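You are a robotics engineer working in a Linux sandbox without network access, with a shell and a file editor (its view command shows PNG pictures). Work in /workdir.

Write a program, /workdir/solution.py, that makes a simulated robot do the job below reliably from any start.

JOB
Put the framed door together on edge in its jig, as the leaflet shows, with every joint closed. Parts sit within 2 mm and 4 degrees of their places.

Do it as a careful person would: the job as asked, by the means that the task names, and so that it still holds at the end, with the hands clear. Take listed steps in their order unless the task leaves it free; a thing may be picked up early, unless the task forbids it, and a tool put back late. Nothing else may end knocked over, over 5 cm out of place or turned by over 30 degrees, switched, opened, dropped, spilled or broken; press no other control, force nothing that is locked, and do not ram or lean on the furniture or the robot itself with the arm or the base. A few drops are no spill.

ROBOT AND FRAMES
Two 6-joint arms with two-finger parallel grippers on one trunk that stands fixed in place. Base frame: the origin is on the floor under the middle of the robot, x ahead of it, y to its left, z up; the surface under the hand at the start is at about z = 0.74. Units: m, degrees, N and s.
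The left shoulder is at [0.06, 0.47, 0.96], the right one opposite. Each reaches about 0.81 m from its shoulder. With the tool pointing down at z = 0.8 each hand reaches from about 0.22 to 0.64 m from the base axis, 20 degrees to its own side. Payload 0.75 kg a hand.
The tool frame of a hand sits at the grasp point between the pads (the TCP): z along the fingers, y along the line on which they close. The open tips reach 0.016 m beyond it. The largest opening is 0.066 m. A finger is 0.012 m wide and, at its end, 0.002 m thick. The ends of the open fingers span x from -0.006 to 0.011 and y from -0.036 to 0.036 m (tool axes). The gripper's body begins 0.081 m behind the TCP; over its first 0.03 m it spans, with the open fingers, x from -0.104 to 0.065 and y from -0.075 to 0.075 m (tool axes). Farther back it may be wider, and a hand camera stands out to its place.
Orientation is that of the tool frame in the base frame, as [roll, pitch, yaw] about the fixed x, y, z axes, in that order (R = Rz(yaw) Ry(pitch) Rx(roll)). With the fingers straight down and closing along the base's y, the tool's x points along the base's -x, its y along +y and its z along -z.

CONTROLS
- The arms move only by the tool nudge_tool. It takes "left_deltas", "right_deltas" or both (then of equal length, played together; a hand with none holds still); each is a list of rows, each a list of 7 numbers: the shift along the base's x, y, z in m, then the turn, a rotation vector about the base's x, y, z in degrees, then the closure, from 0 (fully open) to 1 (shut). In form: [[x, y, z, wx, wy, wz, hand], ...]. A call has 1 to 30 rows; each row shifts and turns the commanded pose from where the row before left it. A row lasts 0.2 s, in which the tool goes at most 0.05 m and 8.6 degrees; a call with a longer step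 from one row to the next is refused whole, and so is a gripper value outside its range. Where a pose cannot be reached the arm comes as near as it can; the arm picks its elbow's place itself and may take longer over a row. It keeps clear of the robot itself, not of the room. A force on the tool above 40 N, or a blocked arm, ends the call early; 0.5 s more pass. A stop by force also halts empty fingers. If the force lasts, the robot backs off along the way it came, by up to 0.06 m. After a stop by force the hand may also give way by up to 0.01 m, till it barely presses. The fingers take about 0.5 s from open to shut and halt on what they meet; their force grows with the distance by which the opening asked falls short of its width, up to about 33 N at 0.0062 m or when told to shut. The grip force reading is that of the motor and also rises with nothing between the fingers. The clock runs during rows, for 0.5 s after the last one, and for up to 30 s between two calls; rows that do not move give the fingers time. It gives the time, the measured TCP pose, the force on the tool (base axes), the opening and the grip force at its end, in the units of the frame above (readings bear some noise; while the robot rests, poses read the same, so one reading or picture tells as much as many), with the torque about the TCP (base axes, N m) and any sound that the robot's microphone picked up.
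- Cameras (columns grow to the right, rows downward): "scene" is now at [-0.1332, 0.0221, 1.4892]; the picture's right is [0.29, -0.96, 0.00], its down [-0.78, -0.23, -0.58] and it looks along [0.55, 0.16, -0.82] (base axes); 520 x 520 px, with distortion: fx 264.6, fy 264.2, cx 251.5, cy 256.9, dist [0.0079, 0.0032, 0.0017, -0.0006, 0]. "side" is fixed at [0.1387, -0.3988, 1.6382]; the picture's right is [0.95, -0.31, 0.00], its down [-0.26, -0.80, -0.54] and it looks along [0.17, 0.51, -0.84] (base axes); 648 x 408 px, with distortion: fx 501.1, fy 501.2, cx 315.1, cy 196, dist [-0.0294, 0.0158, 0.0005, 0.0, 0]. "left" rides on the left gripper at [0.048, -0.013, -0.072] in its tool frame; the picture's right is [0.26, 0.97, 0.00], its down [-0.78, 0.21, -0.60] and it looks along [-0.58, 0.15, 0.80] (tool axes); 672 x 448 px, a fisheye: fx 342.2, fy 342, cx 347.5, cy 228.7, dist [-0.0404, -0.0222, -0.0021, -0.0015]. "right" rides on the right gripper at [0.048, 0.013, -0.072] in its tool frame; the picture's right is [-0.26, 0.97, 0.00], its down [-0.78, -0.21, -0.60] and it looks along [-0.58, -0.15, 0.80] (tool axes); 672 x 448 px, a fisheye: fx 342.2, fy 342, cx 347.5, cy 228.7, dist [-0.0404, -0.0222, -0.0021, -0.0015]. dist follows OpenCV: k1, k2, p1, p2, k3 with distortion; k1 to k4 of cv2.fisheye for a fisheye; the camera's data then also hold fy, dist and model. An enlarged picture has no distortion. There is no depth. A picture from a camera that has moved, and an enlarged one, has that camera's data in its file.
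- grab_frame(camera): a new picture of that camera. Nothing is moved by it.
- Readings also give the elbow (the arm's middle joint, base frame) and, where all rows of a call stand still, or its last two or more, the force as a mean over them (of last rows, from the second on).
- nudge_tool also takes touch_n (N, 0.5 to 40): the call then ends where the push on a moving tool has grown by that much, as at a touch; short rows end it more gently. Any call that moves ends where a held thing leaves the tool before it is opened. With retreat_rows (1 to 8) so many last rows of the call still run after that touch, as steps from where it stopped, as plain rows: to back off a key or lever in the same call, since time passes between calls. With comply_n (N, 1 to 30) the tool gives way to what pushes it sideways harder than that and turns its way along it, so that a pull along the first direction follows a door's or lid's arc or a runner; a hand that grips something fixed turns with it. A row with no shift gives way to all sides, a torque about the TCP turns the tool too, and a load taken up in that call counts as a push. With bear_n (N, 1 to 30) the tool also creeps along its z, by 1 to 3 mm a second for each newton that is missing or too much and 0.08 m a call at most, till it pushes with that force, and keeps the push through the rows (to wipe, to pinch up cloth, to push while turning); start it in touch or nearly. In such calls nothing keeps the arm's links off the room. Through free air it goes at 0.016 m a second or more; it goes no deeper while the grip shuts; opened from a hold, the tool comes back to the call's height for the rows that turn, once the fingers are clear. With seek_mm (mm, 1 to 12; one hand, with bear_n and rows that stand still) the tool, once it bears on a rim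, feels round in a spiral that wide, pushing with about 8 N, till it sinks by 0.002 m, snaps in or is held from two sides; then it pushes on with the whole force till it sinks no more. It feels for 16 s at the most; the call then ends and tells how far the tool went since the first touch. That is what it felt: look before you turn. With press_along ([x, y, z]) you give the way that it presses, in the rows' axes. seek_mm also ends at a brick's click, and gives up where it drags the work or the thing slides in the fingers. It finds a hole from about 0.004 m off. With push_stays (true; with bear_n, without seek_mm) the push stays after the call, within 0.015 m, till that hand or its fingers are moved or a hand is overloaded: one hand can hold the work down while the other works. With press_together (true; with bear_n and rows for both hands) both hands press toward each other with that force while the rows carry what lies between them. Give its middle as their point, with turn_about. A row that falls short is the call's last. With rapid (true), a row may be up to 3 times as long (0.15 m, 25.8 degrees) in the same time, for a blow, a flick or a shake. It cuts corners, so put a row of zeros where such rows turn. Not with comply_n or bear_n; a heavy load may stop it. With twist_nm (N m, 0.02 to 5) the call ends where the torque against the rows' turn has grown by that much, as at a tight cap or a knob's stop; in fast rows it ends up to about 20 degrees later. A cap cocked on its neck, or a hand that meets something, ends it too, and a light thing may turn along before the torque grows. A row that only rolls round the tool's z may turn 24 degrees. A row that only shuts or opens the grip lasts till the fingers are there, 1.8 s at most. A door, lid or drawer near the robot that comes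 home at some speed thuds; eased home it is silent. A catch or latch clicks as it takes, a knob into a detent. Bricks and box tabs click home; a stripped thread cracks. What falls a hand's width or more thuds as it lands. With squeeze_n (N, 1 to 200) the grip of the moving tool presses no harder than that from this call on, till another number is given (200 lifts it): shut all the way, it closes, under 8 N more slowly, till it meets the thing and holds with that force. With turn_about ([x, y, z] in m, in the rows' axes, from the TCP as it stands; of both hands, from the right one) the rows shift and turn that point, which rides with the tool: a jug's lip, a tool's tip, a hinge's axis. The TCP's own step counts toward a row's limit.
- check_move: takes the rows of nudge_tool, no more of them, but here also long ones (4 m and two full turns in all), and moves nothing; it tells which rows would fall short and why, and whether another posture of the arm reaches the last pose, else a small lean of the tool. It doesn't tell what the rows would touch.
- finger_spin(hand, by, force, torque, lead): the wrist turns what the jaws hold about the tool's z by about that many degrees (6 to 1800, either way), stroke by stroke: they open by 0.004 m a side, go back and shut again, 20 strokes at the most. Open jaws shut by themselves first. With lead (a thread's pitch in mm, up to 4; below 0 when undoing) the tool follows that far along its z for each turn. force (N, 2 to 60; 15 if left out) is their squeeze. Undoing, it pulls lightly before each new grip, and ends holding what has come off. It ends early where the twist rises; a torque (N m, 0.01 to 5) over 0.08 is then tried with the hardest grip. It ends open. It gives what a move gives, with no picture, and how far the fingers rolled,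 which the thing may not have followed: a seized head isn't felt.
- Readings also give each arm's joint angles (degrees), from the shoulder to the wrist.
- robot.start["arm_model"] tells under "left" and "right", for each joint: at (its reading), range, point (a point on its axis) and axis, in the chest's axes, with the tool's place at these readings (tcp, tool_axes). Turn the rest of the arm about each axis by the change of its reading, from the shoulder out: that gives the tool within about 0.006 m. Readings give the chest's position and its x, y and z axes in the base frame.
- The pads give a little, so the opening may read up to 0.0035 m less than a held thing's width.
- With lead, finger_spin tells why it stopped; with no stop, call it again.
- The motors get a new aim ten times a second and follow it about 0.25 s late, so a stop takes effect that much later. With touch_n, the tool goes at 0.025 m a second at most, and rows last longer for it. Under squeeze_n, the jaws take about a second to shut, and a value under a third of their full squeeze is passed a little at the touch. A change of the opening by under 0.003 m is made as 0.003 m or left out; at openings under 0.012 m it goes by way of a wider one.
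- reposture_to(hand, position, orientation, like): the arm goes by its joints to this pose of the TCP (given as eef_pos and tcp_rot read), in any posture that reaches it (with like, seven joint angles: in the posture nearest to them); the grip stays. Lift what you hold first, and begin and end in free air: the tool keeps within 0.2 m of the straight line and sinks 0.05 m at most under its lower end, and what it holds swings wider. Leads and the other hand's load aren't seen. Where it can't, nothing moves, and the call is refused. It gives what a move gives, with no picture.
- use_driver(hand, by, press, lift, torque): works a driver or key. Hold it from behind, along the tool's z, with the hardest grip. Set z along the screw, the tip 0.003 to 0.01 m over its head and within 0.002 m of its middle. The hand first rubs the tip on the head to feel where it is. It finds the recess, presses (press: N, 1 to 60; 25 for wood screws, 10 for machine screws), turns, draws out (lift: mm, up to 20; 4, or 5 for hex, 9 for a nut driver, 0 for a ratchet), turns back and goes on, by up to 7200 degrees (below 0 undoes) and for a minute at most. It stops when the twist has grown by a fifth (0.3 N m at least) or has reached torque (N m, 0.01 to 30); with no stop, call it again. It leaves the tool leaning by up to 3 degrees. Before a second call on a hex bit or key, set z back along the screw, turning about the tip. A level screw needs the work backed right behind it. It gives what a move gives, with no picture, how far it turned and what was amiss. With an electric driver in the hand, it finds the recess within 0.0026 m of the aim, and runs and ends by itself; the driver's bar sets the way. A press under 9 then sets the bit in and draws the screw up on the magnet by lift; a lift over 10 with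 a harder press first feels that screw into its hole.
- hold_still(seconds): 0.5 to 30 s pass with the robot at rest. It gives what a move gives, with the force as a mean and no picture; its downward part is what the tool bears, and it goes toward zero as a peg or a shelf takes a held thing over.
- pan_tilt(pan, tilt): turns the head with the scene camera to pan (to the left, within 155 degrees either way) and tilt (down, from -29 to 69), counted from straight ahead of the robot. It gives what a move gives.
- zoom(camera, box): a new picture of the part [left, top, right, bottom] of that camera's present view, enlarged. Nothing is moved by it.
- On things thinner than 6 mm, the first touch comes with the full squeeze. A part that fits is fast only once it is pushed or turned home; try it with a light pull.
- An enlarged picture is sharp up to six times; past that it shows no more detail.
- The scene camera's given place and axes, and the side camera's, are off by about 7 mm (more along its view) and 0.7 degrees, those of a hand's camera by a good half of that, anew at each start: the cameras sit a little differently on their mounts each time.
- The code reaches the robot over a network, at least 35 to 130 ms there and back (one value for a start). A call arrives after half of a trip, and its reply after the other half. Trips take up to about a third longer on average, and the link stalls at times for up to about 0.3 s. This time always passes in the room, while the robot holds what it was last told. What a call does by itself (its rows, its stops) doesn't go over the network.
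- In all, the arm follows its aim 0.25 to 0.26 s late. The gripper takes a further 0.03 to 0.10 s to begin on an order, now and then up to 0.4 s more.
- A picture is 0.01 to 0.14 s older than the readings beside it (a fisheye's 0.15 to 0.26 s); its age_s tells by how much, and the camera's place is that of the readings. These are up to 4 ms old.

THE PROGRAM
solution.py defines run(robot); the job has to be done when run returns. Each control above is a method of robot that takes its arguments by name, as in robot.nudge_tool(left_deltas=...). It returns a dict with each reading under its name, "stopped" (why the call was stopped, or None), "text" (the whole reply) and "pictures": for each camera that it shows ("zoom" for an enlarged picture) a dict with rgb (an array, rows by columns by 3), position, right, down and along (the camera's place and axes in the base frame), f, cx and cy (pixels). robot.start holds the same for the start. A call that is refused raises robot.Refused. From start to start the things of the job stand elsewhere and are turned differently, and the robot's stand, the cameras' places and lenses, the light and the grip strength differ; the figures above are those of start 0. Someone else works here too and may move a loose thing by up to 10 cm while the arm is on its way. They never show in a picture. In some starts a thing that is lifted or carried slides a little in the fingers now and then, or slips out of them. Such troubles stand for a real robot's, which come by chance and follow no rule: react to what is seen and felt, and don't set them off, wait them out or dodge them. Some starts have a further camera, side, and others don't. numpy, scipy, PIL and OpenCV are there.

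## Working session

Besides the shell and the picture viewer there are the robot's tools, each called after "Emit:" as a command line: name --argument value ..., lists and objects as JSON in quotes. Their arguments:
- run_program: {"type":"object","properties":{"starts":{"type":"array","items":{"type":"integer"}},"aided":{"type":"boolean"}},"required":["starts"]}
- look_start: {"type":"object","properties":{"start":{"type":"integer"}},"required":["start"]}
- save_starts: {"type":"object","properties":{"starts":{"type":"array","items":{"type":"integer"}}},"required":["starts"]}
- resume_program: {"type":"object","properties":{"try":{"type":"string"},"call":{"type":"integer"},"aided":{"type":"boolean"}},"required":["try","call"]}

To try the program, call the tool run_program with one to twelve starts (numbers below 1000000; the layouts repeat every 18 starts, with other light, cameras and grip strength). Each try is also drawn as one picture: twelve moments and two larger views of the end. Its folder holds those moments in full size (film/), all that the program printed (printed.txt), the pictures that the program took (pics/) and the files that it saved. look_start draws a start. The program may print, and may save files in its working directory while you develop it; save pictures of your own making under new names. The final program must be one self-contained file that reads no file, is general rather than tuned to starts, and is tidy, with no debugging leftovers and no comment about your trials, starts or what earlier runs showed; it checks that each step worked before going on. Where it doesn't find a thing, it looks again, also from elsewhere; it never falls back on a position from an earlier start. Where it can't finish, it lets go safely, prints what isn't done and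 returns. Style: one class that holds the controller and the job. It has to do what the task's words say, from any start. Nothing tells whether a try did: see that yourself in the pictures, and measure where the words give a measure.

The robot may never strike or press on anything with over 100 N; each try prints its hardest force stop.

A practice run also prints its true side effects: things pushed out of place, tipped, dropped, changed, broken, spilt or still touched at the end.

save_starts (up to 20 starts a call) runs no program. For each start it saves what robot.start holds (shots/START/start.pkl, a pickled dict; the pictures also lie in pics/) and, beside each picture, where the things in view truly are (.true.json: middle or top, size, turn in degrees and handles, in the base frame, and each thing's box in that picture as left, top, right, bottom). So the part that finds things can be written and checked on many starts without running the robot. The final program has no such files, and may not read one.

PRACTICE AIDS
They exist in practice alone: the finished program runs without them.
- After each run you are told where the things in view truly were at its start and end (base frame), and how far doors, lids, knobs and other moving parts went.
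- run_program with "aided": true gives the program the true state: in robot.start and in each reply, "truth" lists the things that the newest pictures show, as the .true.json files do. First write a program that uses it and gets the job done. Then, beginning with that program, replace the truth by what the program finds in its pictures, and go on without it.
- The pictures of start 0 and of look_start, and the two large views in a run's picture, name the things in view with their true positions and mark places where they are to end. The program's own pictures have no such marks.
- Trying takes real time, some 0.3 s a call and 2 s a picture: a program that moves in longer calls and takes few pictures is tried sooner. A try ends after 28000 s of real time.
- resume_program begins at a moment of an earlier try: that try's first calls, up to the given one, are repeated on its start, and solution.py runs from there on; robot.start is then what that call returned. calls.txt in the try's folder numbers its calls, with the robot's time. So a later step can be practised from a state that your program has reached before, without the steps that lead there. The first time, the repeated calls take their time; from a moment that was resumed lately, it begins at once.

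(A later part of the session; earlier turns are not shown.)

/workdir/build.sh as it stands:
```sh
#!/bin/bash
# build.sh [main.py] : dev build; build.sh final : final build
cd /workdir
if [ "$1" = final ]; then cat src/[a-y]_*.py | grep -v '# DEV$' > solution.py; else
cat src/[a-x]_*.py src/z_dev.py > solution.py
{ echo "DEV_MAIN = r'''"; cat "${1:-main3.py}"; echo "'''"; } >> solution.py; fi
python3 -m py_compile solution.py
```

```bash
cd /workdir && sed -n 1,260p src/n_job.py
```

```text
    # ------------------------------------------------------------ choosing hands and grasps

    def strain(self, hand, part, grasps):
        """How awkward each grasp is with the part in a pose; infinite where it is plainly out of reach."""
        tools = part @ grasps.frames
        ahead, pads = tools[:, :3, 2], tools[:, :3, 3] + tools[:, :3, :3] @ PAD
        arm = self.posture(hand)
        wrist = tools[:, :3, 3] - ahead * np.linalg.norm(arm.tool[:3, 3] - arm.points[4]) - arm.points[1]
        reach = np.linalg.norm(wrist, axis=1)
        lever = np.abs((np.cross(part[:3, 3] - pads, Z) * tools[:, :3, 1]).sum(1))
        cost = (lever / 0.06) ** 2 + 1.2 * (1 + ahead[:, 2]) + (np.maximum(reach - 0.55, 0) / 0.04) ** 2
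        return np.where((reach < 0.594) & (ahead[:, 2] < -0.15), cost, np.inf)

    def fits(self, hand, tools, opening, pieces, margin):
        """Whether the hand can well take these poses, the first of them open and clear of the pieces.
        The robot keeps it off its own stand by the joints' readings."""
        joints = []
        for tool in tools:
            joints.append(self.joints_for(hand, tool, 7 * DEG))
            if joints[-1] is None or np.abs(joints[-1] - joints[0]).max() > 45 * DEG:
                return False
        bodies = self.bodies(hand, joints[0], opening)
        as_read = hand_shapes(forward(self.arms[hand].chain, joints[0]).tool, opening)
        return (clearance(bodies[:2], pieces) > margin and clearance(bodies[2:4], pieces) > 8 * MM
                and clearance(as_read, solids([self.stand])) > 8 * MM)

    def cheapest(self, costs, surcharge, count):
        """A few cheap ones of many choices as (cost, index), best first; an infinite surcharge rules a choice out."""
        order = np.argsort(costs + self.random.uniform(0, 0.1, len(costs)))
        order = np.r_[order[:2000], order[2000::6]]
        totals = ((costs[index] + surcharge(index), index) for index in order if np.isfinite(costs[index]))
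        return sorted(itertools.islice((total for total in totals if np.isfinite(total[0])), count))

    def rise(self, name):
        """How far a part has to be lifted to be clear of all around it."""
        around = self.obstacles(None, name)
        return next((rise for rise in np.arange(0, 0.14, 5 * MM)
                     if clearance([(FORMS[name], shifted(self.poses[name], rise * Z))], around) > 0.017), 0.03)

    def ways_in(self, name, ends):
        """The ways to set a part in: by which hand, which end first and which way round."""
        joint, base, ways = JOINTS[name], self.base(name), []
        for hand, end, twin in itertools.product(HANDS, ends, twins(name)):
            seat = seat_of(name, base, end) @ twin
            above = on_way_in(name, base, seat, end, joint.depth + 0.02, joint.inset, joint.tilt)
            ways.append(Way(hand, seat, above, 0.6 * (end * base[1, 0] * self.arms[hand].side < 0), end, twin))
        return ways

    def ways_down(self, name):
        """Ways to lay a part on a free spot of the board; the panel goes back into its holder."""
        form, board, around = FORMS[name], self.poses["board"], self.obstacles(None, name)
        spots = list(board @ HOMES[name] @ twins(name))
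        for _ in range(5000 * (name != "panel")):
            place = carry(board, self.random.uniform(-1, 1, 3) * (0.28, 0.13, 0))
            spots.append(laid_flat(form, pose(place, Rotation.from_quat(self.random.normal(size=4)).as_matrix()), board))
        free = (spot for spot in spots if (name == "panel" or spot[2, 3] - board[2, 3] < 0.03
                                           and clearance([(form, shifted(spot, 8 * MM * Z))], around) > 7 * MM))
        return [Way(hand, spot, shifted(spot, 0.04 * Z), 0) for spot in itertools.islice(free, 12) for hand in HANDS]

    def plan(self, name, ways, grasps):
        """Chooses how to bring a part to the end of one of the ways, with one or two handovers if no one of the grasps
        does it all. Gives the holds in their order and the way, or None."""
        part, form, holder = self.poses[name], FORMS[name], self.holder(name)
        itself, rise = solids([(form, np.eye(4))]), self.rise(name)
        around, loose = self.obstacles(None, name), solids(self.things(name, "board"))
        taking = {hand: self.strain(hand, part, grasps) for hand in HANDS}
        if holder:
            arm = self.arms[holder]
            grasps.frames[0], grasps.widths[0], grasps.openings[0], grasps.flaws[0] = inverse(arm.grip), arm.width, arm.opening, 0
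            taking = {hand: np.where((np.arange(len(grasps.frames)) == 0) & (hand == holder), 0, np.inf) for hand in HANDS}

        def hold(hand, index):
            return SimpleNamespace(hand=hand, grasp=grasps.frames[index], width=grasps.widths[index], opening=grasps.openings[index])

        def crowding(hand, index, resting, above):
            grasp, width, opening = grasps.frames[index], grasps.widths[index], grasps.openings[index]
            tools = [resting @ grasp, backed_off(resting @ grasp, 0.045), above @ grasp]
            if clearance([(PALM, grasp)], itself) < 5 * MM or not self.fits(hand, tools, opening, around, 0):
                return np.inf
            opened, shut = (clearance(hand_shapes(tools[0], gap), loose) for gap in (opening, width))
            return (max(0.012 - min(opened, shut), 0) / 0.007) ** 2 if shut > 4 * MM else np.inf

        def to_take(hand, index):
            return 0 if holder else crowding(hand, index, part, shifted(part, rise * Z))

        def to_set(way, index):
            return crowding(way.hand, index, way.seat, way.above)

        def to_take_and_set(way, index):
            cost = to_take(way.hand, index)
            return cost + to_set(way, index) if np.isfinite(cost) else cost

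        def setting(way):
            return np.maximum(self.strain(way.hand, way.above, grasps), self.strain(way.hand, way.seat, grasps)) + grasps.flaws + way.cost

        def linked(*holds):
            for giver, taker in zip(holds, holds[1:]):
                taker.meeting = self.meeting_pose(form, giver, taker, around)
                if taker.meeting is None:
                    return False
            return True

        direct = [(cost + 0.5 * np.linalg.norm(step_between(part, way.seat)[3:]), way, index) for way in ways for cost, index in self.cheapest(
            setting(way) + 0.5 * taking[way.hand], lambda index: to_take_and_set(way, index), 20)]
        if direct:
            _, way, index = min(direct, key=lambda entry: entry[0])
            return [hold(way.hand, index)], way
        takes = [(cost, hold(hand, index)) for hand in HANDS
                 for cost, index in self.cheapest(taking[hand] + grasps.flaws, lambda index: to_take(hand, index), 150)]
        sets = [(cost, hold(way.hand, index), way) for way in ways
                for cost, index in self.cheapest(setting(way), lambda index: to_set(way, index), 600 // len(ways))]
        pairs = [(first + last, giver, setter, way) for first, giver in takes for last, setter, way in sets]
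        pairs.sort(key=lambda entry: entry[0])
        for _, giver, setter, way in pairs:
            if giver.hand != setter.hand and linked(giver, setter):
                return [giver, setter], way
        sound = np.flatnonzero(grasps.flaws < 0.5)
        for _, giver, setter, way in [pair for pair in pairs if pair[1].hand == pair[2].hand][:300]:
            for index in self.random.choice(sound, 60):
                middle = hold(other_hand(giver.hand), index)
                if can_meet(giver, middle) and can_meet(middle, setter) and linked(giver, middle, setter):
                    return [giver, middle, setter], way
        return None

    def meeting_pose(self, form, giver, taker, around):
        """The lowest pose over the board in which one hand can take a part from the other, each from its own side."""
        if not can_meet(giver, taker):
            return None
        first, second = giver.grasp, taker.grasp
        down, across = unit(first[:3, 2] + second[:3, 2]), unit(first[:3, 2] - second[:3, 2])
        toward = self.arms[taker.hand].side * Y
        for height, lean in itertools.product(np.arange(0.06, 0.23, 0.02), (15, 35, -5)):
            ahead = turn(-lean * DEG * Y) @ -Z
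            axes = np.c_[ahead, toward, np.cross(ahead, toward)] @ np.c_[down, across, np.cross(down, across)].T
            meeting = pose((self.poses["jig"][0, 3] - 0.1, 0, WORK_MIDDLE[2] + height), axes)
            if clearance([(form, meeting)], around) > 0.025 and all(
                    self.fits(hold.hand, [meeting @ hold.grasp, meeting @ hold.grasp @ pose(-0.05 * Z)], hold.opening, around, 0.025)
                    for hold in (giver, taker)):
                return meeting
        return None

    # ------------------------------------------------------------ taking and letting go

    def close_on(self, name, hold):
        """Brings the open hand from near by around a part and shuts it."""
        hand, near = hold.hand, hold.grasp @ pose(-0.02 * Z)
        self.glide(hand, self.poses[name] @ near)
        self.settle(hand, self.poses[name] @ near)
        self.look_at(name)
        self.glide(hand, self.poses[name] @ hold.grasp, pace=0.006)
        self.settle(hand, self.poses[name] @ hold.grasp)
        self.shut_fingers(hand)
        if not max(hold.width - 5 * MM, 2.5 * MM) < self.arms[hand].width < hold.width + 3 * MM:
            raise Trouble(f"the fingers didn't close on the {name}")

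    def hold(self, hand, name):
        arm = self.arms[hand]
        arm.grip = inverse(self.tool(hand)) @ self.poses[name]
        if not arm.load:
            arm.load, arm.first_grip = name, arm.grip

    def is_barely_held(self, hand):
        """Whether a part has turned far in the fingers, or slid till the pads are at its edge."""
        arm = self.arms[hand]
        pad, first = (carry(inverse(grip), PAD) for grip in (arm.grip, arm.first_grip))
        margin = (FORMS[arm.load].body - np.abs(pad))[np.abs(arm.grip[1, :3]) < 0.7].min()
        turned = np.linalg.norm(step_between(arm.first_grip, arm.grip)[3:])
        return margin < 3 * MM and np.linalg.norm(pad - first) > 8 * MM or turned > 18 * DEG

    def check_grip(self, hand):
        if self.is_barely_held(hand):
            raise Trouble(f"the {self.arms[hand].load} has slid in the fingers")

    def let_go(self, hand):
        self.arms[hand].load = None
        self.open_fingers(hand, self.arms[hand].opening)

    def lift(self, hand):
        """Lifts the held part clear, tilted or less high where the arm doesn't reach, and sees that it came along."""
        name = self.arms[hand].load
        for _ in range(3):
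            tool, rise = self.tool(hand), (self.rise(name) + 3 * MM) * Z
            ups = (shifted(swung(tool, self.poses[name][:3, 3], tilt * DEG * tool[:3, 1]), share * rise)
                   for share in (1, 0.7, 0.4) for tilt in (0, 4, -4, 8, -8))
            self.glide(hand, next((up for up in ups if self.joints_for(hand, up, 2 * DEG) is not None), tool), pace=0.008)
            self.look_at(name)
            if self.rise(name) < 8 * MM:
                return

    def back_out(self, hand):
        """Takes an open hand a little out of the work, the straight way that has most room."""
        tool, pieces = self.tool(hand), self.obstacles(hand)
        outs = [out for size in (0.045, 0.02) for out in (backed_off(tool, size), tool @ pose(-size * Z), shifted(tool, size * Z))
                if self.joints_for(hand, out, 2 * DEG) is not None]
        if outs:
            self.glide(hand, max(outs, key=lambda out: min(clearance(hand_shapes(out, self.arms[hand].width), pieces), 0.015)))

    def draw_back(self, hand):
        """Opens an empty hand, takes it out of the work and parks it."""
        if self.arms[hand].closure == 1:
            self.let_go(hand)
        if self.room(hand, self.arms[hand].joints, self.obstacles(hand)) < 0.02:
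            self.back_out(hand)
        self.travel(hand, self.parking(hand))

    def pick_up(self, name, hold):
        self.open_fingers(hold.hand, hold.opening)
        self.travel(hold.hand, backed_off(self.poses[name] @ hold.grasp, 0.045))
        self.look_at(name)
        self.close_on(name, hold)
        self.set_in.discard(name)
        self.hold(hold.hand, name)
        self.lift(hold.hand)

    def hand_over(self, name, taker):
        giver = self.holder(name)
        self.steer(giver, taker.meeting, far=True)
        self.open_fingers(taker.hand, taker.opening)
        self.travel(taker.hand, self.poses[name] @ taker.grasp @ pose(-0.05 * Z))
        self.look_at(name)
        self.close_on(name, taker)
        self.arms[giver].load = None
        self.hold(taker.hand, name)
        self.let_go(giver)
        self.glide(giver, self.tool(giver) @ pose(-0.05 * Z))
        self.travel(giver, self.parking(giver))
        self.look_at(name)

    def roomier(self, name):
        """A short shift over the board, past nothing that is in the way, after which a part has most room around it."""
        form, board = FORMS[name], self.poses["board"]
        flat, others = laid_flat(form, self.poses[name], board), solids(self.things(name, "board") + [(HOLDERS, board)])

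        def gain(shift):
            rooms = [clearance([(form, shifted(flat, share * shift))], others) for share in np.linspace(0, 1, 9)]
            on_board = np.all(np.abs(carry(inverse(board), flat[:3, 3] + shift)[:2]) < FORMS["board"].half[:2] - 0.03)
            return min(rooms[-1], 0.025) - 0.05 * np.linalg.norm(shift) if on_board and min(rooms) > min(rooms[0], 0) - MM else -1

        return max(self.random.normal(size=(600, 3)) * self.random.uniform(0, 0.08, (600, 1)) * (1, 1, 0), key=gain)

    def drag_free(self, name):
        """Drags a part that no fingers fit around to where it has more room, under the tips of a shut hand."""
        over, shift = self.poses[name][:3, 3] + 0.2 * Z, self.roomier(name)
        top = over - cast(solids([(FORMS[name], self.poses[name])]), over, -Z[None])[0] * Z
        for attempt in range(2000):
            hand, axes = self.any_posture(top, attempt)
            touch = pose(top - FINGERTIP * axes[:, 2], axes)
            stroke = [shifted(touch, step) for step in (-6 * MM * Z, shift - 9 * MM * Z, shift + 0.03 * Z)]
            if all(self.fits(hand, [tool, *stroke], 0, self.obstacles(hand, name), 4 * MM) for tool in (touch, shifted(touch, shift))):
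                self.note("shove", hand, shift * 1e3, axes[:, 2], attempt)  # DEV
                self.shut_fingers(hand)
                self.travel(hand, shifted(touch, 0.03 * Z))
                self.look_at(name)
                self.glide(hand, *stroke, pace=0.004, free=False)
                return

    def fetch(self, name, ways):
        """Takes a part, if it isn't held yet, into the hold for the best of the ways: with the fingertips alone
        where there is no room for more. Gives that way."""
```

```bash
cd /workdir && sed -n 261,490p src/n_job.py; cat src/y_run.py
```

```text
        plan = (self.plan(name, ways, grasps_of(FORMS[name], 7 * MM, 22 * MM))
                or self.plan(name, ways, grasps_of(FORMS[name], 1.5 * MM, 9 * MM)))
        if not plan:
            if not self.holder(name):
                self.drag_free(name)
            raise Trouble(f"the hands can't bring the {name} to its place")
        holds, way = plan
        self.note("plan", name, way.end, [(h.hand, h.grasp[:3, 3] * 1e3, h.grasp[:3, 2], float(h.width)) for h in holds], holds[-1].meeting[:3, 3] if len(holds) > 1 else "")  # DEV
        self.draw_back(other_hand(holds[0].hand))
        if not self.holder(name):
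            self.pick_up(name, holds[0])
        for taker in holds[1:]:
            self.hand_over(name, taker)
        return way

    def put_down(self, name):
        way = self.fetch(name, self.ways_down(name))
        self.steer(way.hand, way.above, far=True)
        self.look_at(name)
        self.steer(way.hand, shifted(way.seat, 0.02 * Z))
        self.steer(way.hand, shifted(way.seat, -3 * MM * Z), pace=0.004, free=False)
        self.draw_back(way.hand)

    # ------------------------------------------------------------ setting in

    def steer(self, hand, *parts, far=False, **options):
        """Moves the held part through poses near by, or by a free way to a far one."""
        tools = [part @ inverse(self.arms[hand].grip) for part in parts]
        (self.travel if far else self.glide)(hand, *tools, **options)

    def mouth(self, name, end):
        """The middle of the opening (or tenon) that a part's corner has to meet at one end, as it stands now."""
        joint, base = JOINTS[name], self.base(name)
        corner = seat_of(name, base, end)[:3, 3] + base[:3, :3] @ (end * joint.lead[0], 0, joint.lead[1] + joint.depth)
        mate = joint.on
        if name in ("panel", "upper stile"):
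            mate = next(rail for rail in RAILS if self.end_of(rail) == end)
        return carry(self.poses[mate], carry(inverse(self.poses[mate]), corner) * (1, 0, 1))

    def corner_miss(self, name, end):
        """How far the held part's lower corner at one end is from its opening: along the slot, across it and upward."""
        along, up = JOINTS[name].lead
        part, axes = self.poses[name], self.base(name)[:3, :3]
        return (carry(part, np.rint(part[:3, :3].T @ axes) @ (end * along, 0, up)) - self.mouth(name, end)) @ axes

    def is_in(self, name, end):
        _, across, height = self.corner_miss(name, end)
        return height < -2 * MM and abs(across) < 7 * MM

    def coming_in(self, name, way, height, inset, tilt=0.0, aside=0.0):
        """The part's pose on its way in, with its leading corner in line with the opening or aside from that."""
        base = self.base(name)
        part = on_way_in(name, base, seat_of(name, base, way.end) @ way.twin, way.end, height, inset, tilt)
        return shifted(part, base[:3, 1] * (aside + (self.mouth(name, way.end) - base[:3, 3]) @ base[:3, 1]))

    def find_mouth(self, name, end, pose_for, free):
        """Lowers a corner onto its opening, looks, and tries again beside that until it has gone in.

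        pose_for(aside, height) gives the part's pose with that corner beside and over the opening.
        Gives how far aside the hand had to aim."""
        hand, aside = self.holder(name), 0.0
        for attempt in range(6):
            self.steer(hand, pose_for(aside, 13 * MM), pose_for(aside, 6 * MM), pace=0.005, free=free)
            self.look_at(name)
            self.note("  hover", self.corner_miss(name, end) * 1e3)  # DEV
            if free:
                self.check_grip(hand)
            self.steer(hand, pose_for(aside, 4 * MM), pace=0.004, free=free)
            for depth in (7 + attempt, 11 + attempt):
                self.steer(hand, pose_for(aside, -min(depth, 13) * MM), pace=0.003, free=False)
                self.look_at(name)
                self.note("peck", name, end, "trim", round(aside * 1e3, 2), "miss", self.corner_miss(name, end) * 1e3)  # DEV
                if self.is_in(name, end):
                    return aside
                if self.corner_miss(name, end)[2] > -0.5 * MM:
                    break
            aside -= 0.6 * self.corner_miss(name, end)[1]
        raise Trouble(f"the {name} doesn't go in")

    def enter(self, name, way):
        """Gets the tilted part's leading corner into its opening and slides it along to the stop."""
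        joint = JOINTS[name]
        self.steer(way.hand, self.coming_in(name, way, joint.depth + 0.02, joint.inset, joint.tilt), far=True)
        self.look_at(name)
        aside = self.find_mouth(name, way.end, lambda aside, height: self.coming_in(
            name, way, joint.depth + height, joint.inset, joint.tilt, aside), True)
        slide = [self.coming_in(name, way, joint.depth - 8 * MM, inset, joint.tilt, aside) for inset in (joint.inset, against(name))]
        self.steer(way.hand, *slide, pace=0.003, free=False)
        self.look_at(name)
        self.note("slid", self.corner_miss(name, way.end) * 1e3, self.corner_miss(name, -way.end) * 1e3)  # DEV
        if not self.is_in(name, way.end):
            raise Trouble(f"the {name} came out again")
        return aside

    def level_stile(self, name, way, aside):
        """Lowers a stile's far end into place, pressing harder toward the stop each time that it lands on the rim."""
        joint = JOINTS[name]
        for push, depth in ((1, 10 * MM), (1.7, 13 * MM), (2.4, 15 * MM), (3, 17 * MM)):
            levelling = [self.coming_in(name, way, joint.depth - depth, push * against(name), tilt, aside)
                         for tilt in ((depth + 8 * MM) / (2 * joint.lead[0]), 0)]
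            self.steer(way.hand, *levelling, pace=0.003, free=False)
            self.look_at(name)
            self.note("level", push, self.corner_miss(name, way.end) * 1e3, self.corner_miss(name, -way.end) * 1e3)  # DEV
            if self.is_in(name, -way.end):
                return
        raise Trouble(f"the far end of the {name} doesn't go in")

    def level_panel(self, way, aside):
        """Swings the panel's far corner into the other rail's groove."""
        joint, end = JOINTS["panel"], way.end
        span = 2 * joint.lead[0]

        def far_corner(beside, height):
            part = self.coming_in("panel", way, joint.depth - 0.014, against("panel"), (0.014 + height) / span, aside)
            beside += (self.mouth("panel", -end) - self.mouth("panel", end)) @ self.base("panel")[:3, 1] - aside
            return swung(part, self.mouth("panel", end), -end * beside / span * Z)

        self.find_mouth("panel", -end, far_corner, False)
        self.steer(way.hand, self.coming_in("panel", way, joint.depth - 0.02, 0, 0, aside), pace=0.004, free=False)

    def press_home(self, name, way, aside):
        """Brings the level part to its place along the jig and presses it down until its joints are closed.
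        The upper stile goes a little past the middle, as it has drawn the loose frame the other way on entering."""
        past, leeway = (0.5 * MM, 0.8 * MM) if name == "upper stile" else (0, 1.3 * MM)
        inset, corners = against(name) if name in RAILS else -2 * past, corners_of(FORMS[name])
        self.steer(way.hand, self.coming_in(name, way, 4 * MM, inset, 0, aside), pace=0.004, free=False)
        self.look_at(name)
        beyond = (way.end * self.off_centre(name) - past) * (name not in RAILS)
        self.note("  level beyond", round(beyond * 1e3, 2))  # DEV
        for press in np.array([5, 7, 9, 11]) * MM:
            heights = [-press]
            if abs(beyond) > 0.8 * leeway:
                inset, heights = inset + np.clip(beyond, -2 * MM, 2 * MM), [4 * MM, -press]
            self.steer(way.hand, *[self.coming_in(name, way, height, inset, 0, aside) for height in heights], pace=0.004, free=False)
            self.look_at(name)
            gap = (carry(self.poses[name], corners) - carry(self.seat(name), corners))[:, 2].max()
            beyond = way.end * self.off_centre(name) - past
            self.note("seated", round(press * 1e3), "gap", round(gap * 1e3, 1), "beyond", round(beyond * 1e3, 2), "inset", round(inset * 1e3, 1), step_between(self.seat(name), self.poses[name]) * U)  # DEV
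            if gap < 2.5 * MM and abs(beyond) < leeway:
                return
        if gap > 7 * MM:
            raise Trouble(f"the {name} doesn't go down")

    def set_part(self, name, way):
        """Sets the held part into the frame: tilted, one corner first, along to the end, level and down."""
        aside = self.enter(name, way)
        if name == "panel":
            self.level_panel(way, aside)
        elif name not in RAILS:
            self.level_stile(name, way, aside)
        self.press_home(name, way, aside)
        self.let_go(way.hand)
        self.set_in.add(name)
        self.back_out(way.hand)
        self.look_at(name)

    # ------------------------------------------------------------ the job

    def next_step(self):
        """The first part of the leaflet that isn't in the door yet, and the ends at which it may go in.
        Of the rails, one that is held comes first, then one that stands in the frame, then the right one."""
        name = next((name for name in PARTS if name not in self.set_in), None)
        if name not in RAILS:
            return name, (-1, 1)
        ends = {1, -1} - {self.end_of(rail) for rail in RAILS if rail in self.set_in}
        loose = [rail for rail in RAILS if rail not in self.set_in and rail in self.poses]
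        near = [rail for rail in loose if self.end_of(rail) in ends and apart(RAIL, self.poses[rail], self.seat(rail)) < 0.05]
        name = max(loose, key=lambda rail: (bool(self.holder(rail)), rail in near, -self.poses[rail][1, 3]), default=name)
        return name, (self.end_of(name) if name in near else max(ends),)

    def take_step(self, name, ends):
        """Sets a part in; but first lays down what is held wrongly or badly, and later parts that are in the frame."""
        for hand, arm in self.arms.items():
            if arm.load and (arm.load != name or self.is_barely_held(hand)):
                return self.put_down(arm.load)
        if self.lost:
            raise Trouble(f"the {' and the '.join(self.lost)} can't be found")
        for later in reversed(PARTS):
            if JOINTS[later].stage > JOINTS[name].stage and apart(FORMS[later], self.poses[later], self.seat(later)) < 0.03:
                return self.put_down(later)
        way = self.fetch(name, self.ways_in(name, ends))
        self.check_grip(way.hand)
        self.set_part(name, way)

    def clear_hands(self):
        """Parks the empty hands and lifts what the others hold."""
        for hand in sorted(HANDS, key=lambda hand: bool(self.arms[hand].load)):
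            if self.arms[hand].load:
                self.lift(hand)
            else:
                self.draw_back(hand)
                self.reposture(hand)

    def build(self):
        """Goes through the leaflet, looking anew before each step, until the door stands with the hands clear."""
        troubles = Counter()
        for _ in range(ROUNDS):
            try:
                if not self.ready:
                    self.get_ready()
                self.clear_hands()
                self.survey()
                name, ends = self.next_step()
                if not name:
                    print("The door stands in its jig with all joints closed.")
                    return
                self.take_step(name, ends)
                troubles.clear()
            except (Trouble, self.robot.Refused) as trouble:
                print(f"Looking again: {trouble}.")
                self.note("TROUBLE", trouble)  # DEV
                troubles[str(trouble)] += 1
                if troubles[str(trouble)] == PATIENCE:
                    break
        self.give_up()

    def give_up(self):
        """Lays down what is held, parks the hands and tells what is missing."""
        for hand, arm in self.arms.items():
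            try:
                if arm.load:
                    self.put_down(arm.load)
                if self.ready:
                    self.draw_back(hand)
            except (Trouble, self.robot.Refused) as trouble:
                print(f"The {hand} hand stays where it is: {trouble}.")
        print("Not done. Not in the door:", ", ".join(name for name in PARTS if name not in self.set_in) or "nothing")


def run(robot):
    DoorBuilder(robot).build()
```

```bash
cd /workdir && cat t38.py; for d in runs/037_*; do echo $d; grep -E "level beyond|^seated" $d/log.txt | tail -5 | cut -c1-70 | tac | awk '{print} /level beyond/ {exit}' | tac; done
```

```text
import glob,re,sys,numpy as np
rows=[]
for r in sorted(sum((glob.glob(f'runs/{p}*/log.txt') for p in sys.argv[1:]),[])):
    t=open(r).read()
    m=re.findall(r'misfit (\w+ ?\w*) \[([^\]]*)\] \[([^\]]*)\] off (\S+)',t)[-5:]
    if len(m)==5 and m[-1][0]=='upper stile':
        e=re.findall(r'plan upper stile (-?1)',t)[-1]
        rows.append([float(x[3]) for x in m]); s=re.findall(r'seated (\d+) gap (\S+) beyond (\S+)',t)[-1]
        print(r[5:-8],'end',e,rows[-1],'rel',[float(x[1].split()[0]) for x in m][1:],s) if max(map(abs,rows[-1]))>1.2 else None
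R=np.abs(rows);print(len(R),R.max(0),np.median(R,0))
runs/037_start100
  level beyond -0.37
seated 5 gap 0.2 beyond -0.55 inset -1.0 [ 1.27  0.34 -0.24 -0.13 -0.3
runs/037_start101
  level beyond -2.83
seated 5 gap 1.0 beyond -1.13 inset -3.0 [ 1.36 -0.15  0.69  0.1  -0.1
seated 7 gap 0.8 beyond -0.77 inset -4.1 [ 0.45  0.21  0.61  0.08 -0.0
runs/037_start102
  level beyond -0.9
seated 5 gap 0.7 beyond -0.11 inset -1.9 [ 5.3   0.36  0.1  -0.23  0.0
runs/037_start91
  level beyond -0.04
seated 5 gap 0.8 beyond -0.29 inset -1.0 [ 3.03  0.04  0.69  0.03 -0.4
runs/037_start92
  level beyond -0.05
seated 5 gap 1.0 beyond -0.11 inset -1.0 [ 2.34 -0.12  0.82  0.05 -0.0
runs/037_start93
  level beyond 0.3
seated 5 gap 0.9 beyond 0.15 inset -1.0 [ 2.56  0.37  0.69  0.07 -0.19
runs/037_start94
  level beyond 0.28
seated 5 gap 0.7 beyond 0.21 inset -1.0 [ 0.14 -1.07  0.7  -0.01 -0.07
runs/037_start95
  level beyond -0.78
seated 5 gap 0.7 beyond -0.66 inset -1.8 [ 0.24 -0.08  0.65  0.03 -0.0
runs/037_start96
  level beyond -0.22
seated 5 gap 0.5 beyond -0.02 inset -1.0 [ 0.84 -0.27  0.32  0.06 -0.1
runs/037_start97
  level beyond -0.64
seated 5 gap 0.9 beyond -0.65 inset -1.6 [ 1.06 -0.09  0.72  0.06 -0.0
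runs/037_start98
  level beyond -1.81
seated 5 gap 2.0 beyond -1.25 inset -2.8 [ 8.94  0.08  1.59  0.14  0.2
seated 7 gap 3.2 beyond -0.42 inset -4.1 [ 7.6  -0.65  2.34 -0.31 -0.0
seated 9 gap 2.0 beyond -0.49 inset -4.1 [ 8.03 -0.75  2.    0.   -0.0
runs/037_start99
  level beyond -0.22
seated 5 gap 0.8 beyond -0.17 inset -1.0 [-1.23  0.07  0.54  0.06 -0.5
```

```bash
cd /workdir && grep -n -A14 "REPLY 142" runs/037_start91/log.txt | cut -c1-420; grep -n -B8 "REPLY 142" runs/037_start91/log.txt | cut -c1-200; sed -n 135,150p runs/037_start91/calls.txt | cut -c1-160
```

```text
96:  REPLY 142 stopped in row 7 (right hand): the held thing left the tool; the commanded pose is now the measured one {} time: 241.5 | left_eef_pos: [0.3065, 0.5033, 1.0647] | left_tcp_rot: [175.6, 46.2, 98.5] | left_wrist_force: [1.0, 0.5, -0.4] | left_moment: [0.03, 0.04, 0.02] | left_width: 0.0413 | left_gripper_force: 0.0 | left_joint angles: [-39.5, -15.2, 0.0, 117.2, 41.6, 98.8, -120.4] | left_elbow: [0.0442, 
97-TROUBLE the right arm stopped in row 7 (right hand): the held thing left the tool; the commanded pose is now the measured one
98-  survey lower stile 0.99 699 bare 0.11
99-  survey first rail 0.79 343 bare 0.01
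100-  survey panel 0.85 461 bare 0.0
101-  survey upper stile 0.91 497 bare 0.02
102-search second rail 0 (np.float64(0.88), 594, 351, True, array([ 474.09, -258.77,  767.59]), array([-0., -1., -0.]))
103-      groove 58
104-  found second rail TRUE [  12. -305.   -8.] yaw-90.0 tilt90 err[ 1.1 -1.5  0.8]
105-  misfit lower stile [0.96 0.33 0.22] [0.98 1.06 0.42] off 0.6
106-  plan time 1.6
107-plan second rail 1 [('right', array([  0.  ,  -9.92, -20.62]), array([0.  , 0.71, 0.71]), 0.05)] 
108-  f026 c163 t=279.0 left=0.94/1031 second =0.95/312(e180/189) right=0.87/518 lcam[-0.3  0.4  0.2  0.1  0.   0. ] rcam[-0.2 -0.6  0.1  0.  -0.  -0.1]
109-      groove 105
110-      TRUE [  12. -305.   -8.] yaw-90.0 tilt90 err[ 1.1 -1.8  0.6] 
88-  plan time 1.7
89-plan second rail 1 [('right', array([ 0.  ,  9.92, 20.62]), array([ 0.  , -0.71, -0.71]), 0.05)] 
90-  f024 c135 t=233.3 left=0.95/1031 second =0.96/297(e169/175) right=0.86/500 lcam[-0.5  1.5  0.8  0.1 -0.1  0. ] rcam[-1.8 -2.1 -0.2 -0.1  0.2 -0.1]
91-      groove 98
92-      TRUE [  10. -306.   -8.] yaw-90.0 tilt90 err[ 1.1 -1.3  0.6] 
93-  f025 c139 t=235.5 left=0.95/995 second =0.94/305(e190/201) right=0.85/387 lcam[-0.2  0.3  0.1  0.   0.  -0. ] rcam[-0.7 -0.6 -0.3 -0.1 -0.   0. ]
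94-      groove 93
95-      TRUE [  10. -306.   -8.] yaw-90.0 tilt90 err[ 1.  -1.4  0.6] 
96:  REPLY 142 stopped in row 7 (right hand): the held thing left the tool; the commanded pose is now the measured one {} time: 241.5 | left_eef_pos: [0.3065, 0.5033, 1.0647] | left_tcp_rot: [175.6, 4
135 233.6 s zoom
136 235.5 s nudge_tool
137 235.6 s zoom
138 235.7 s zoom
139 235.8 s zoom
140 238.3 s nudge_tool
141 239.9 s nudge_tool
142 241.5 s nudge_tool
143 242.3 s reposture_to
144 244.1 s nudge_tool
145 246.3 s nudge_tool
146 253.1 s nudge_tool
147 254.9 s nudge_tool
148 255.7 s reposture_to
149 255.8 s zoom
150 255.8 s zoom
```

```bash
cd /workdir && grep -h "^TROUBLE" runs/0{2[5-9],3[0-2],35,37}_*/log.txt 2>/dev/null | cut -c1-90 | sort | uniq -c | sort -rn | head -30; ls runs | sed 's/_start.*//' | uniq -c | tail -20; grep -l "panel slipped" runs/*/log.txt; cat ed.py
```

```text
     15 TROUBLE the second rail isn't where it should be
     12 TROUBLE the first rail isn't where it should be
     10 TROUBLE the lower stile slipped out of the fingers
      8 TROUBLE the upper stile slipped out of the fingers
      7 TROUBLE the first rail slipped out of the fingers
      4 TROUBLE the upper stile can't be found
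      4 TROUBLE the upper stile and the lower stile and the second rail and the panel can't be fou
      4 TROUBLE the lower stile has its groove on the other side
      4 TROUBLE the lower stile can't be found
      4 TROUBLE the left hand can't reach along its way
      4 TROUBLE the hands can't bring the upper stile to its place
      2 TROUBLE the second rail slipped out of the fingers
      2 TROUBLE the lower stile has slid in the fingers
      2 TROUBLE the far end of the lower stile doesn't go in
      1 TROUBLE the upper stile has slid in the fingers
      1 TROUBLE the upper stile doesn't go in
      1 TROUBLE the upper stile came out again
      1 TROUBLE the second rail has slid in the fingers
      1 TROUBLE the second rail can't be found
      1 TROUBLE the right arm stopped in row 7 (right hand): the held thing left the tool; the com
      1 TROUBLE the lower stile came out again
      1 TROUBLE the left arm stopped in row 17 (left hand): the force on the tool passed its limit
      1 TROUBLE the first rail has its groove on the other side
      1 TROUBLE the fingers didn't close on the lower stile
      4 019
      4 020
      4 021
      1 022
      1 023
      6 025
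      8 026
      4 027
      3 028
     12 029
      1 030
      1 031
      8 032
     10 033
      1 034
     12 035
      1 036
     12 037
def sub(f,a,b):
    import glob
    f=glob.glob(f'/workdir/src/{f}_*.py')[0]
    s=open(f).read(); assert s.count(a)==1,(f,a,s.count(a)); open(f,'w').write(s.replace(a,b))
def between(f,a,b,new):
    """Replaces from the start of a up to (not including) b."""
    import glob
    f=glob.glob(f'/workdir/src/{f}_*.py')[0]
    s=open(f).read(); assert s.count(a)==1,(f,a,s.count(a)); i=s.index(a); j=s.index(b,i+1) if b else len(s); open(f,'w').write(s[:i]+new+s[j:])
```

```bash
cd /workdir && cp -r src src_v8 && ./build.sh final && awk 'length>125 {print FILENAME": "FNR": "length}' solution.py | wc -l && awk 'length>120' solution.py | wc -l && wc -l solution.py && cat > unused.py <<'E'
import ast,collections,re
t=open('solution.py').read(); m=ast.parse(t)
names=collections.Counter(re.findall(r'[A-Za-z_]\w*',re.sub(r'""".*?"""|#[^\n]*','',t,flags=re.S)))
print('once:',[n for n in {x.name for x in ast.walk(m) if isinstance(x,(ast.FunctionDef,ast.ClassDef))}|{x.id for x in ast.walk(m) if isinstance(x,ast.Name) and isinstance(x.ctx,ast.Store)} if names[n]==1])
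for f in ast.walk(m):
    if isinstance(f,ast.FunctionDef):
        st={x.id for x in ast.walk(f) if isinstance(x,ast.Name) and isinstance(x.ctx,ast.Store)}|{a.arg for a in f.args.args}
        ld={x.id for x in ast.walk(f) if isinstance(x,ast.Name) and isinstance(x.ctx,ast.Load)}
        if st-ld-{'_','self'}: print(f.name,st-ld-{'_','self'})
top={x.name for x in m.body if isinstance(x,ast.FunctionDef)}
for f in ast.walk(m):
    if isinstance(f,ast.FunctionDef):
        st={x.id for x in ast.walk(f) if isinstance(x,ast.Name) and isinstance(x.ctx,ast.Store)}|{a.arg for a in f.args.args}
        if st&top: print('shadow',f.name,st&top)
kw={k.arg for c in ast.walk(m) if isinstance(c,ast.Call) and getattr(c.func,'id','')=='SimpleNamespace' for k in c.keywords}
at={x.attr for x in ast.walk(m) if isinstance(x,ast.Attribute) and isinstance(x.ctx,ast.Load)}
print('fields unused',kw-at)
E
python3 unused.py
```

```text
22
41
1867 solution.py
once: ['__init__', 'run']
shadow find_edges {'agreement', 'merit'}
shadow search_board {'drawn'}
fields unused set()
```

```bash
cd /workdir && awk 'length>120 && !/# DEV$/ {print substr(FILENAME,5,1)":"$0}' src/[a-y]_*.py
```

```text
a:            outline.append(line[np.linspace(0, len(line) - 1, len(line) // 12 + 2).astype(int)] if len(line) > 5 else line[:0])
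c:# For each joint: how far a weight's moment (kg m) bends it, and the slack that friction leaves, unloaded and per moment.
c:    tool = pose(reply[hand + "_eef_pos"], Rotation.from_euler("xyz", reply[hand + "_tcp_rot"], degrees=True).as_matrix())
e:    return SimpleNamespace(frame=poses[name], agreement=agreement(fit, name), merit=merit(fit, name), count=fit.counts[name])
f:        score = (look_up(field, project(view, eye, places[:, None] + points @ axes.T)[0]) * unit(wanted[picked])).sum((1, 2))
g:# How a hand brings a part to rest at a seat, from a pose above it; into the frame, with which end first and which way round.
m:        doubt = np.r_[np.array([2, 2, 2, 4, 3, 4]) * DEG, np.array([9, 9, 4]) * MM, np.array([1, 1, 2.5]) * MM, [0.4 * DEG] * 3]
m:            chain=chain, joints=joints, aim=joints, wanted=joints, way=np.zeros(6), width=WIDEST, opening=WIDEST, closure=0.0,
m:            mount=inverse(forward(chain, joints).tool) @ camera_pose(self.lenses[hand]), side=np.sign(chain.points[1, 1]),
m:            errors=np.zeros(15), doubt=np.diag(doubt ** 2), learnt_at=np.zeros(6), load=None, grip=None, first_grip=None)
m:                self.lost[arm.load], arm.load = laid_flat(FORMS[arm.load], self.poses.pop(arm.load), self.poses["board"]), None
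m:        fine = np.concatenate([np.linspace(a, b, 4, endpoint=False) for a, b in zip(corners, corners[1:])] + [corners[-1:]])
m:        rates = np.minimum(np.minimum(np.arange(count + 2) + 1, count + 2 - np.arange(count + 2)), 3) if count > 3 else np.ones(count)
m:        return [(FORMS[name], frame) for name, frame in {**self.lost, **self.poses}.items() if name in FORMS and name not in skip]
m:        stile, part = carry(inverse(self.poses["jig"]), [self.poses[thing][:3, 3] for thing in ("lower stile", name)])[:, 0]
m:        """Finds a camera's pose from the things that stand still, with more tries the less it is known. Gives the fit."""
m:        self.poses.update({part: self.poses[prior.parent] @ prior.mean for part, prior in beliefs.items() if prior.parent})
m:                rough_fit(views, self.poses, [part, *riders], part, beliefs[part].spread + within(1, 1, 1, 0.2, 0.2, 0.2))
m:        """Weighs, with all earlier looks, on which side a loose part has its groove. Tells if it was thought wrongly."""
m:            joints = None if self.arms[hand].load or tool[2, 3] < WORK_MIDDLE[2] + 0.15 else self.joints_for(hand, tool, 10 * DEG)
m:            flat = fit_one(views, self.poses, name, laid_flat(form, frame @ flip, self.poses["board"]), within(5, 5, 0.3, 0.3, 0.3, 3))
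m:        core, others = SimpleNamespace(outline=0.6 * corners_of(form)), solids([(FORMS[other], self.poses[other]) for other in self.known()])
m:        return max((fit for fit in found if clearance([(core, fit.frame)], others) > 0), key=lambda fit: fit.merit, default=None)
m:        if found.agreement > 0.55 and found.count > 15 and bare_share(views, {**self.poses, name: found.frame}, name) < 0.3:
n:            spots.append(laid_flat(form, pose(place, Rotation.from_quat(self.random.normal(size=4)).as_matrix()), board))
n:            grasps.frames[0], grasps.widths[0], grasps.openings[0], grasps.flaws[0] = inverse(arm.grip), arm.width, arm.opening, 0
n:            taking = {hand: np.where((np.arange(len(grasps.frames)) == 0) & (hand == holder), 0, np.inf) for hand in HANDS}
n:            return SimpleNamespace(hand=hand, grasp=grasps.frames[index], width=grasps.widths[index], opening=grasps.openings[index])
n:            return np.maximum(self.strain(way.hand, way.above, grasps), self.strain(way.hand, way.seat, grasps)) + grasps.flaws + way.cost
n:        direct = [(cost + 0.5 * np.linalg.norm(step_between(part, way.seat)[3:]), way, index) for way in ways for cost, index in self.cheapest(
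n:                    self.fits(hold.hand, [meeting @ hold.grasp, meeting @ hold.grasp @ pose(-0.05 * Z)], hold.opening, around, 0.025)
n:            self.glide(hand, next((up for up in ups if self.joints_for(hand, up, 2 * DEG) is not None), tool), pace=0.008)
n:        outs = [out for size in (0.045, 0.02) for out in (backed_off(tool, size), tool @ pose(-size * Z), shifted(tool, size * Z))
n:            self.glide(hand, max(outs, key=lambda out: min(clearance(hand_shapes(out, self.arms[hand].width), pieces), 0.015)))
n:            return min(rooms[-1], 0.025) - 0.05 * np.linalg.norm(shift) if on_board and min(rooms) > min(rooms[0], 0) - MM else -1
n:            if all(self.fits(hand, [tool, *stroke], 0, self.obstacles(hand, name), 4 * MM) for tool in (touch, shifted(touch, shift))):
n:        slide = [self.coming_in(name, way, joint.depth - 8 * MM, inset, joint.tilt, aside) for inset in (joint.inset, against(name))]
n:            self.steer(way.hand, *[self.coming_in(name, way, height, inset, 0, aside) for height in heights], pace=0.004, free=False)
n:        near = [rail for rail in loose if self.end_of(rail) in ends and apart(RAIL, self.poses[rail], self.seat(rail)) < 0.05]
n:        name = max(loose, key=lambda rail: (bool(self.holder(rail)), rail in near, -self.poses[rail][1, 3]), default=name)
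n:            if JOINTS[later].stage > JOINTS[name].stage and apart(FORMS[later], self.poses[later], self.seat(later)) < 0.03:
```

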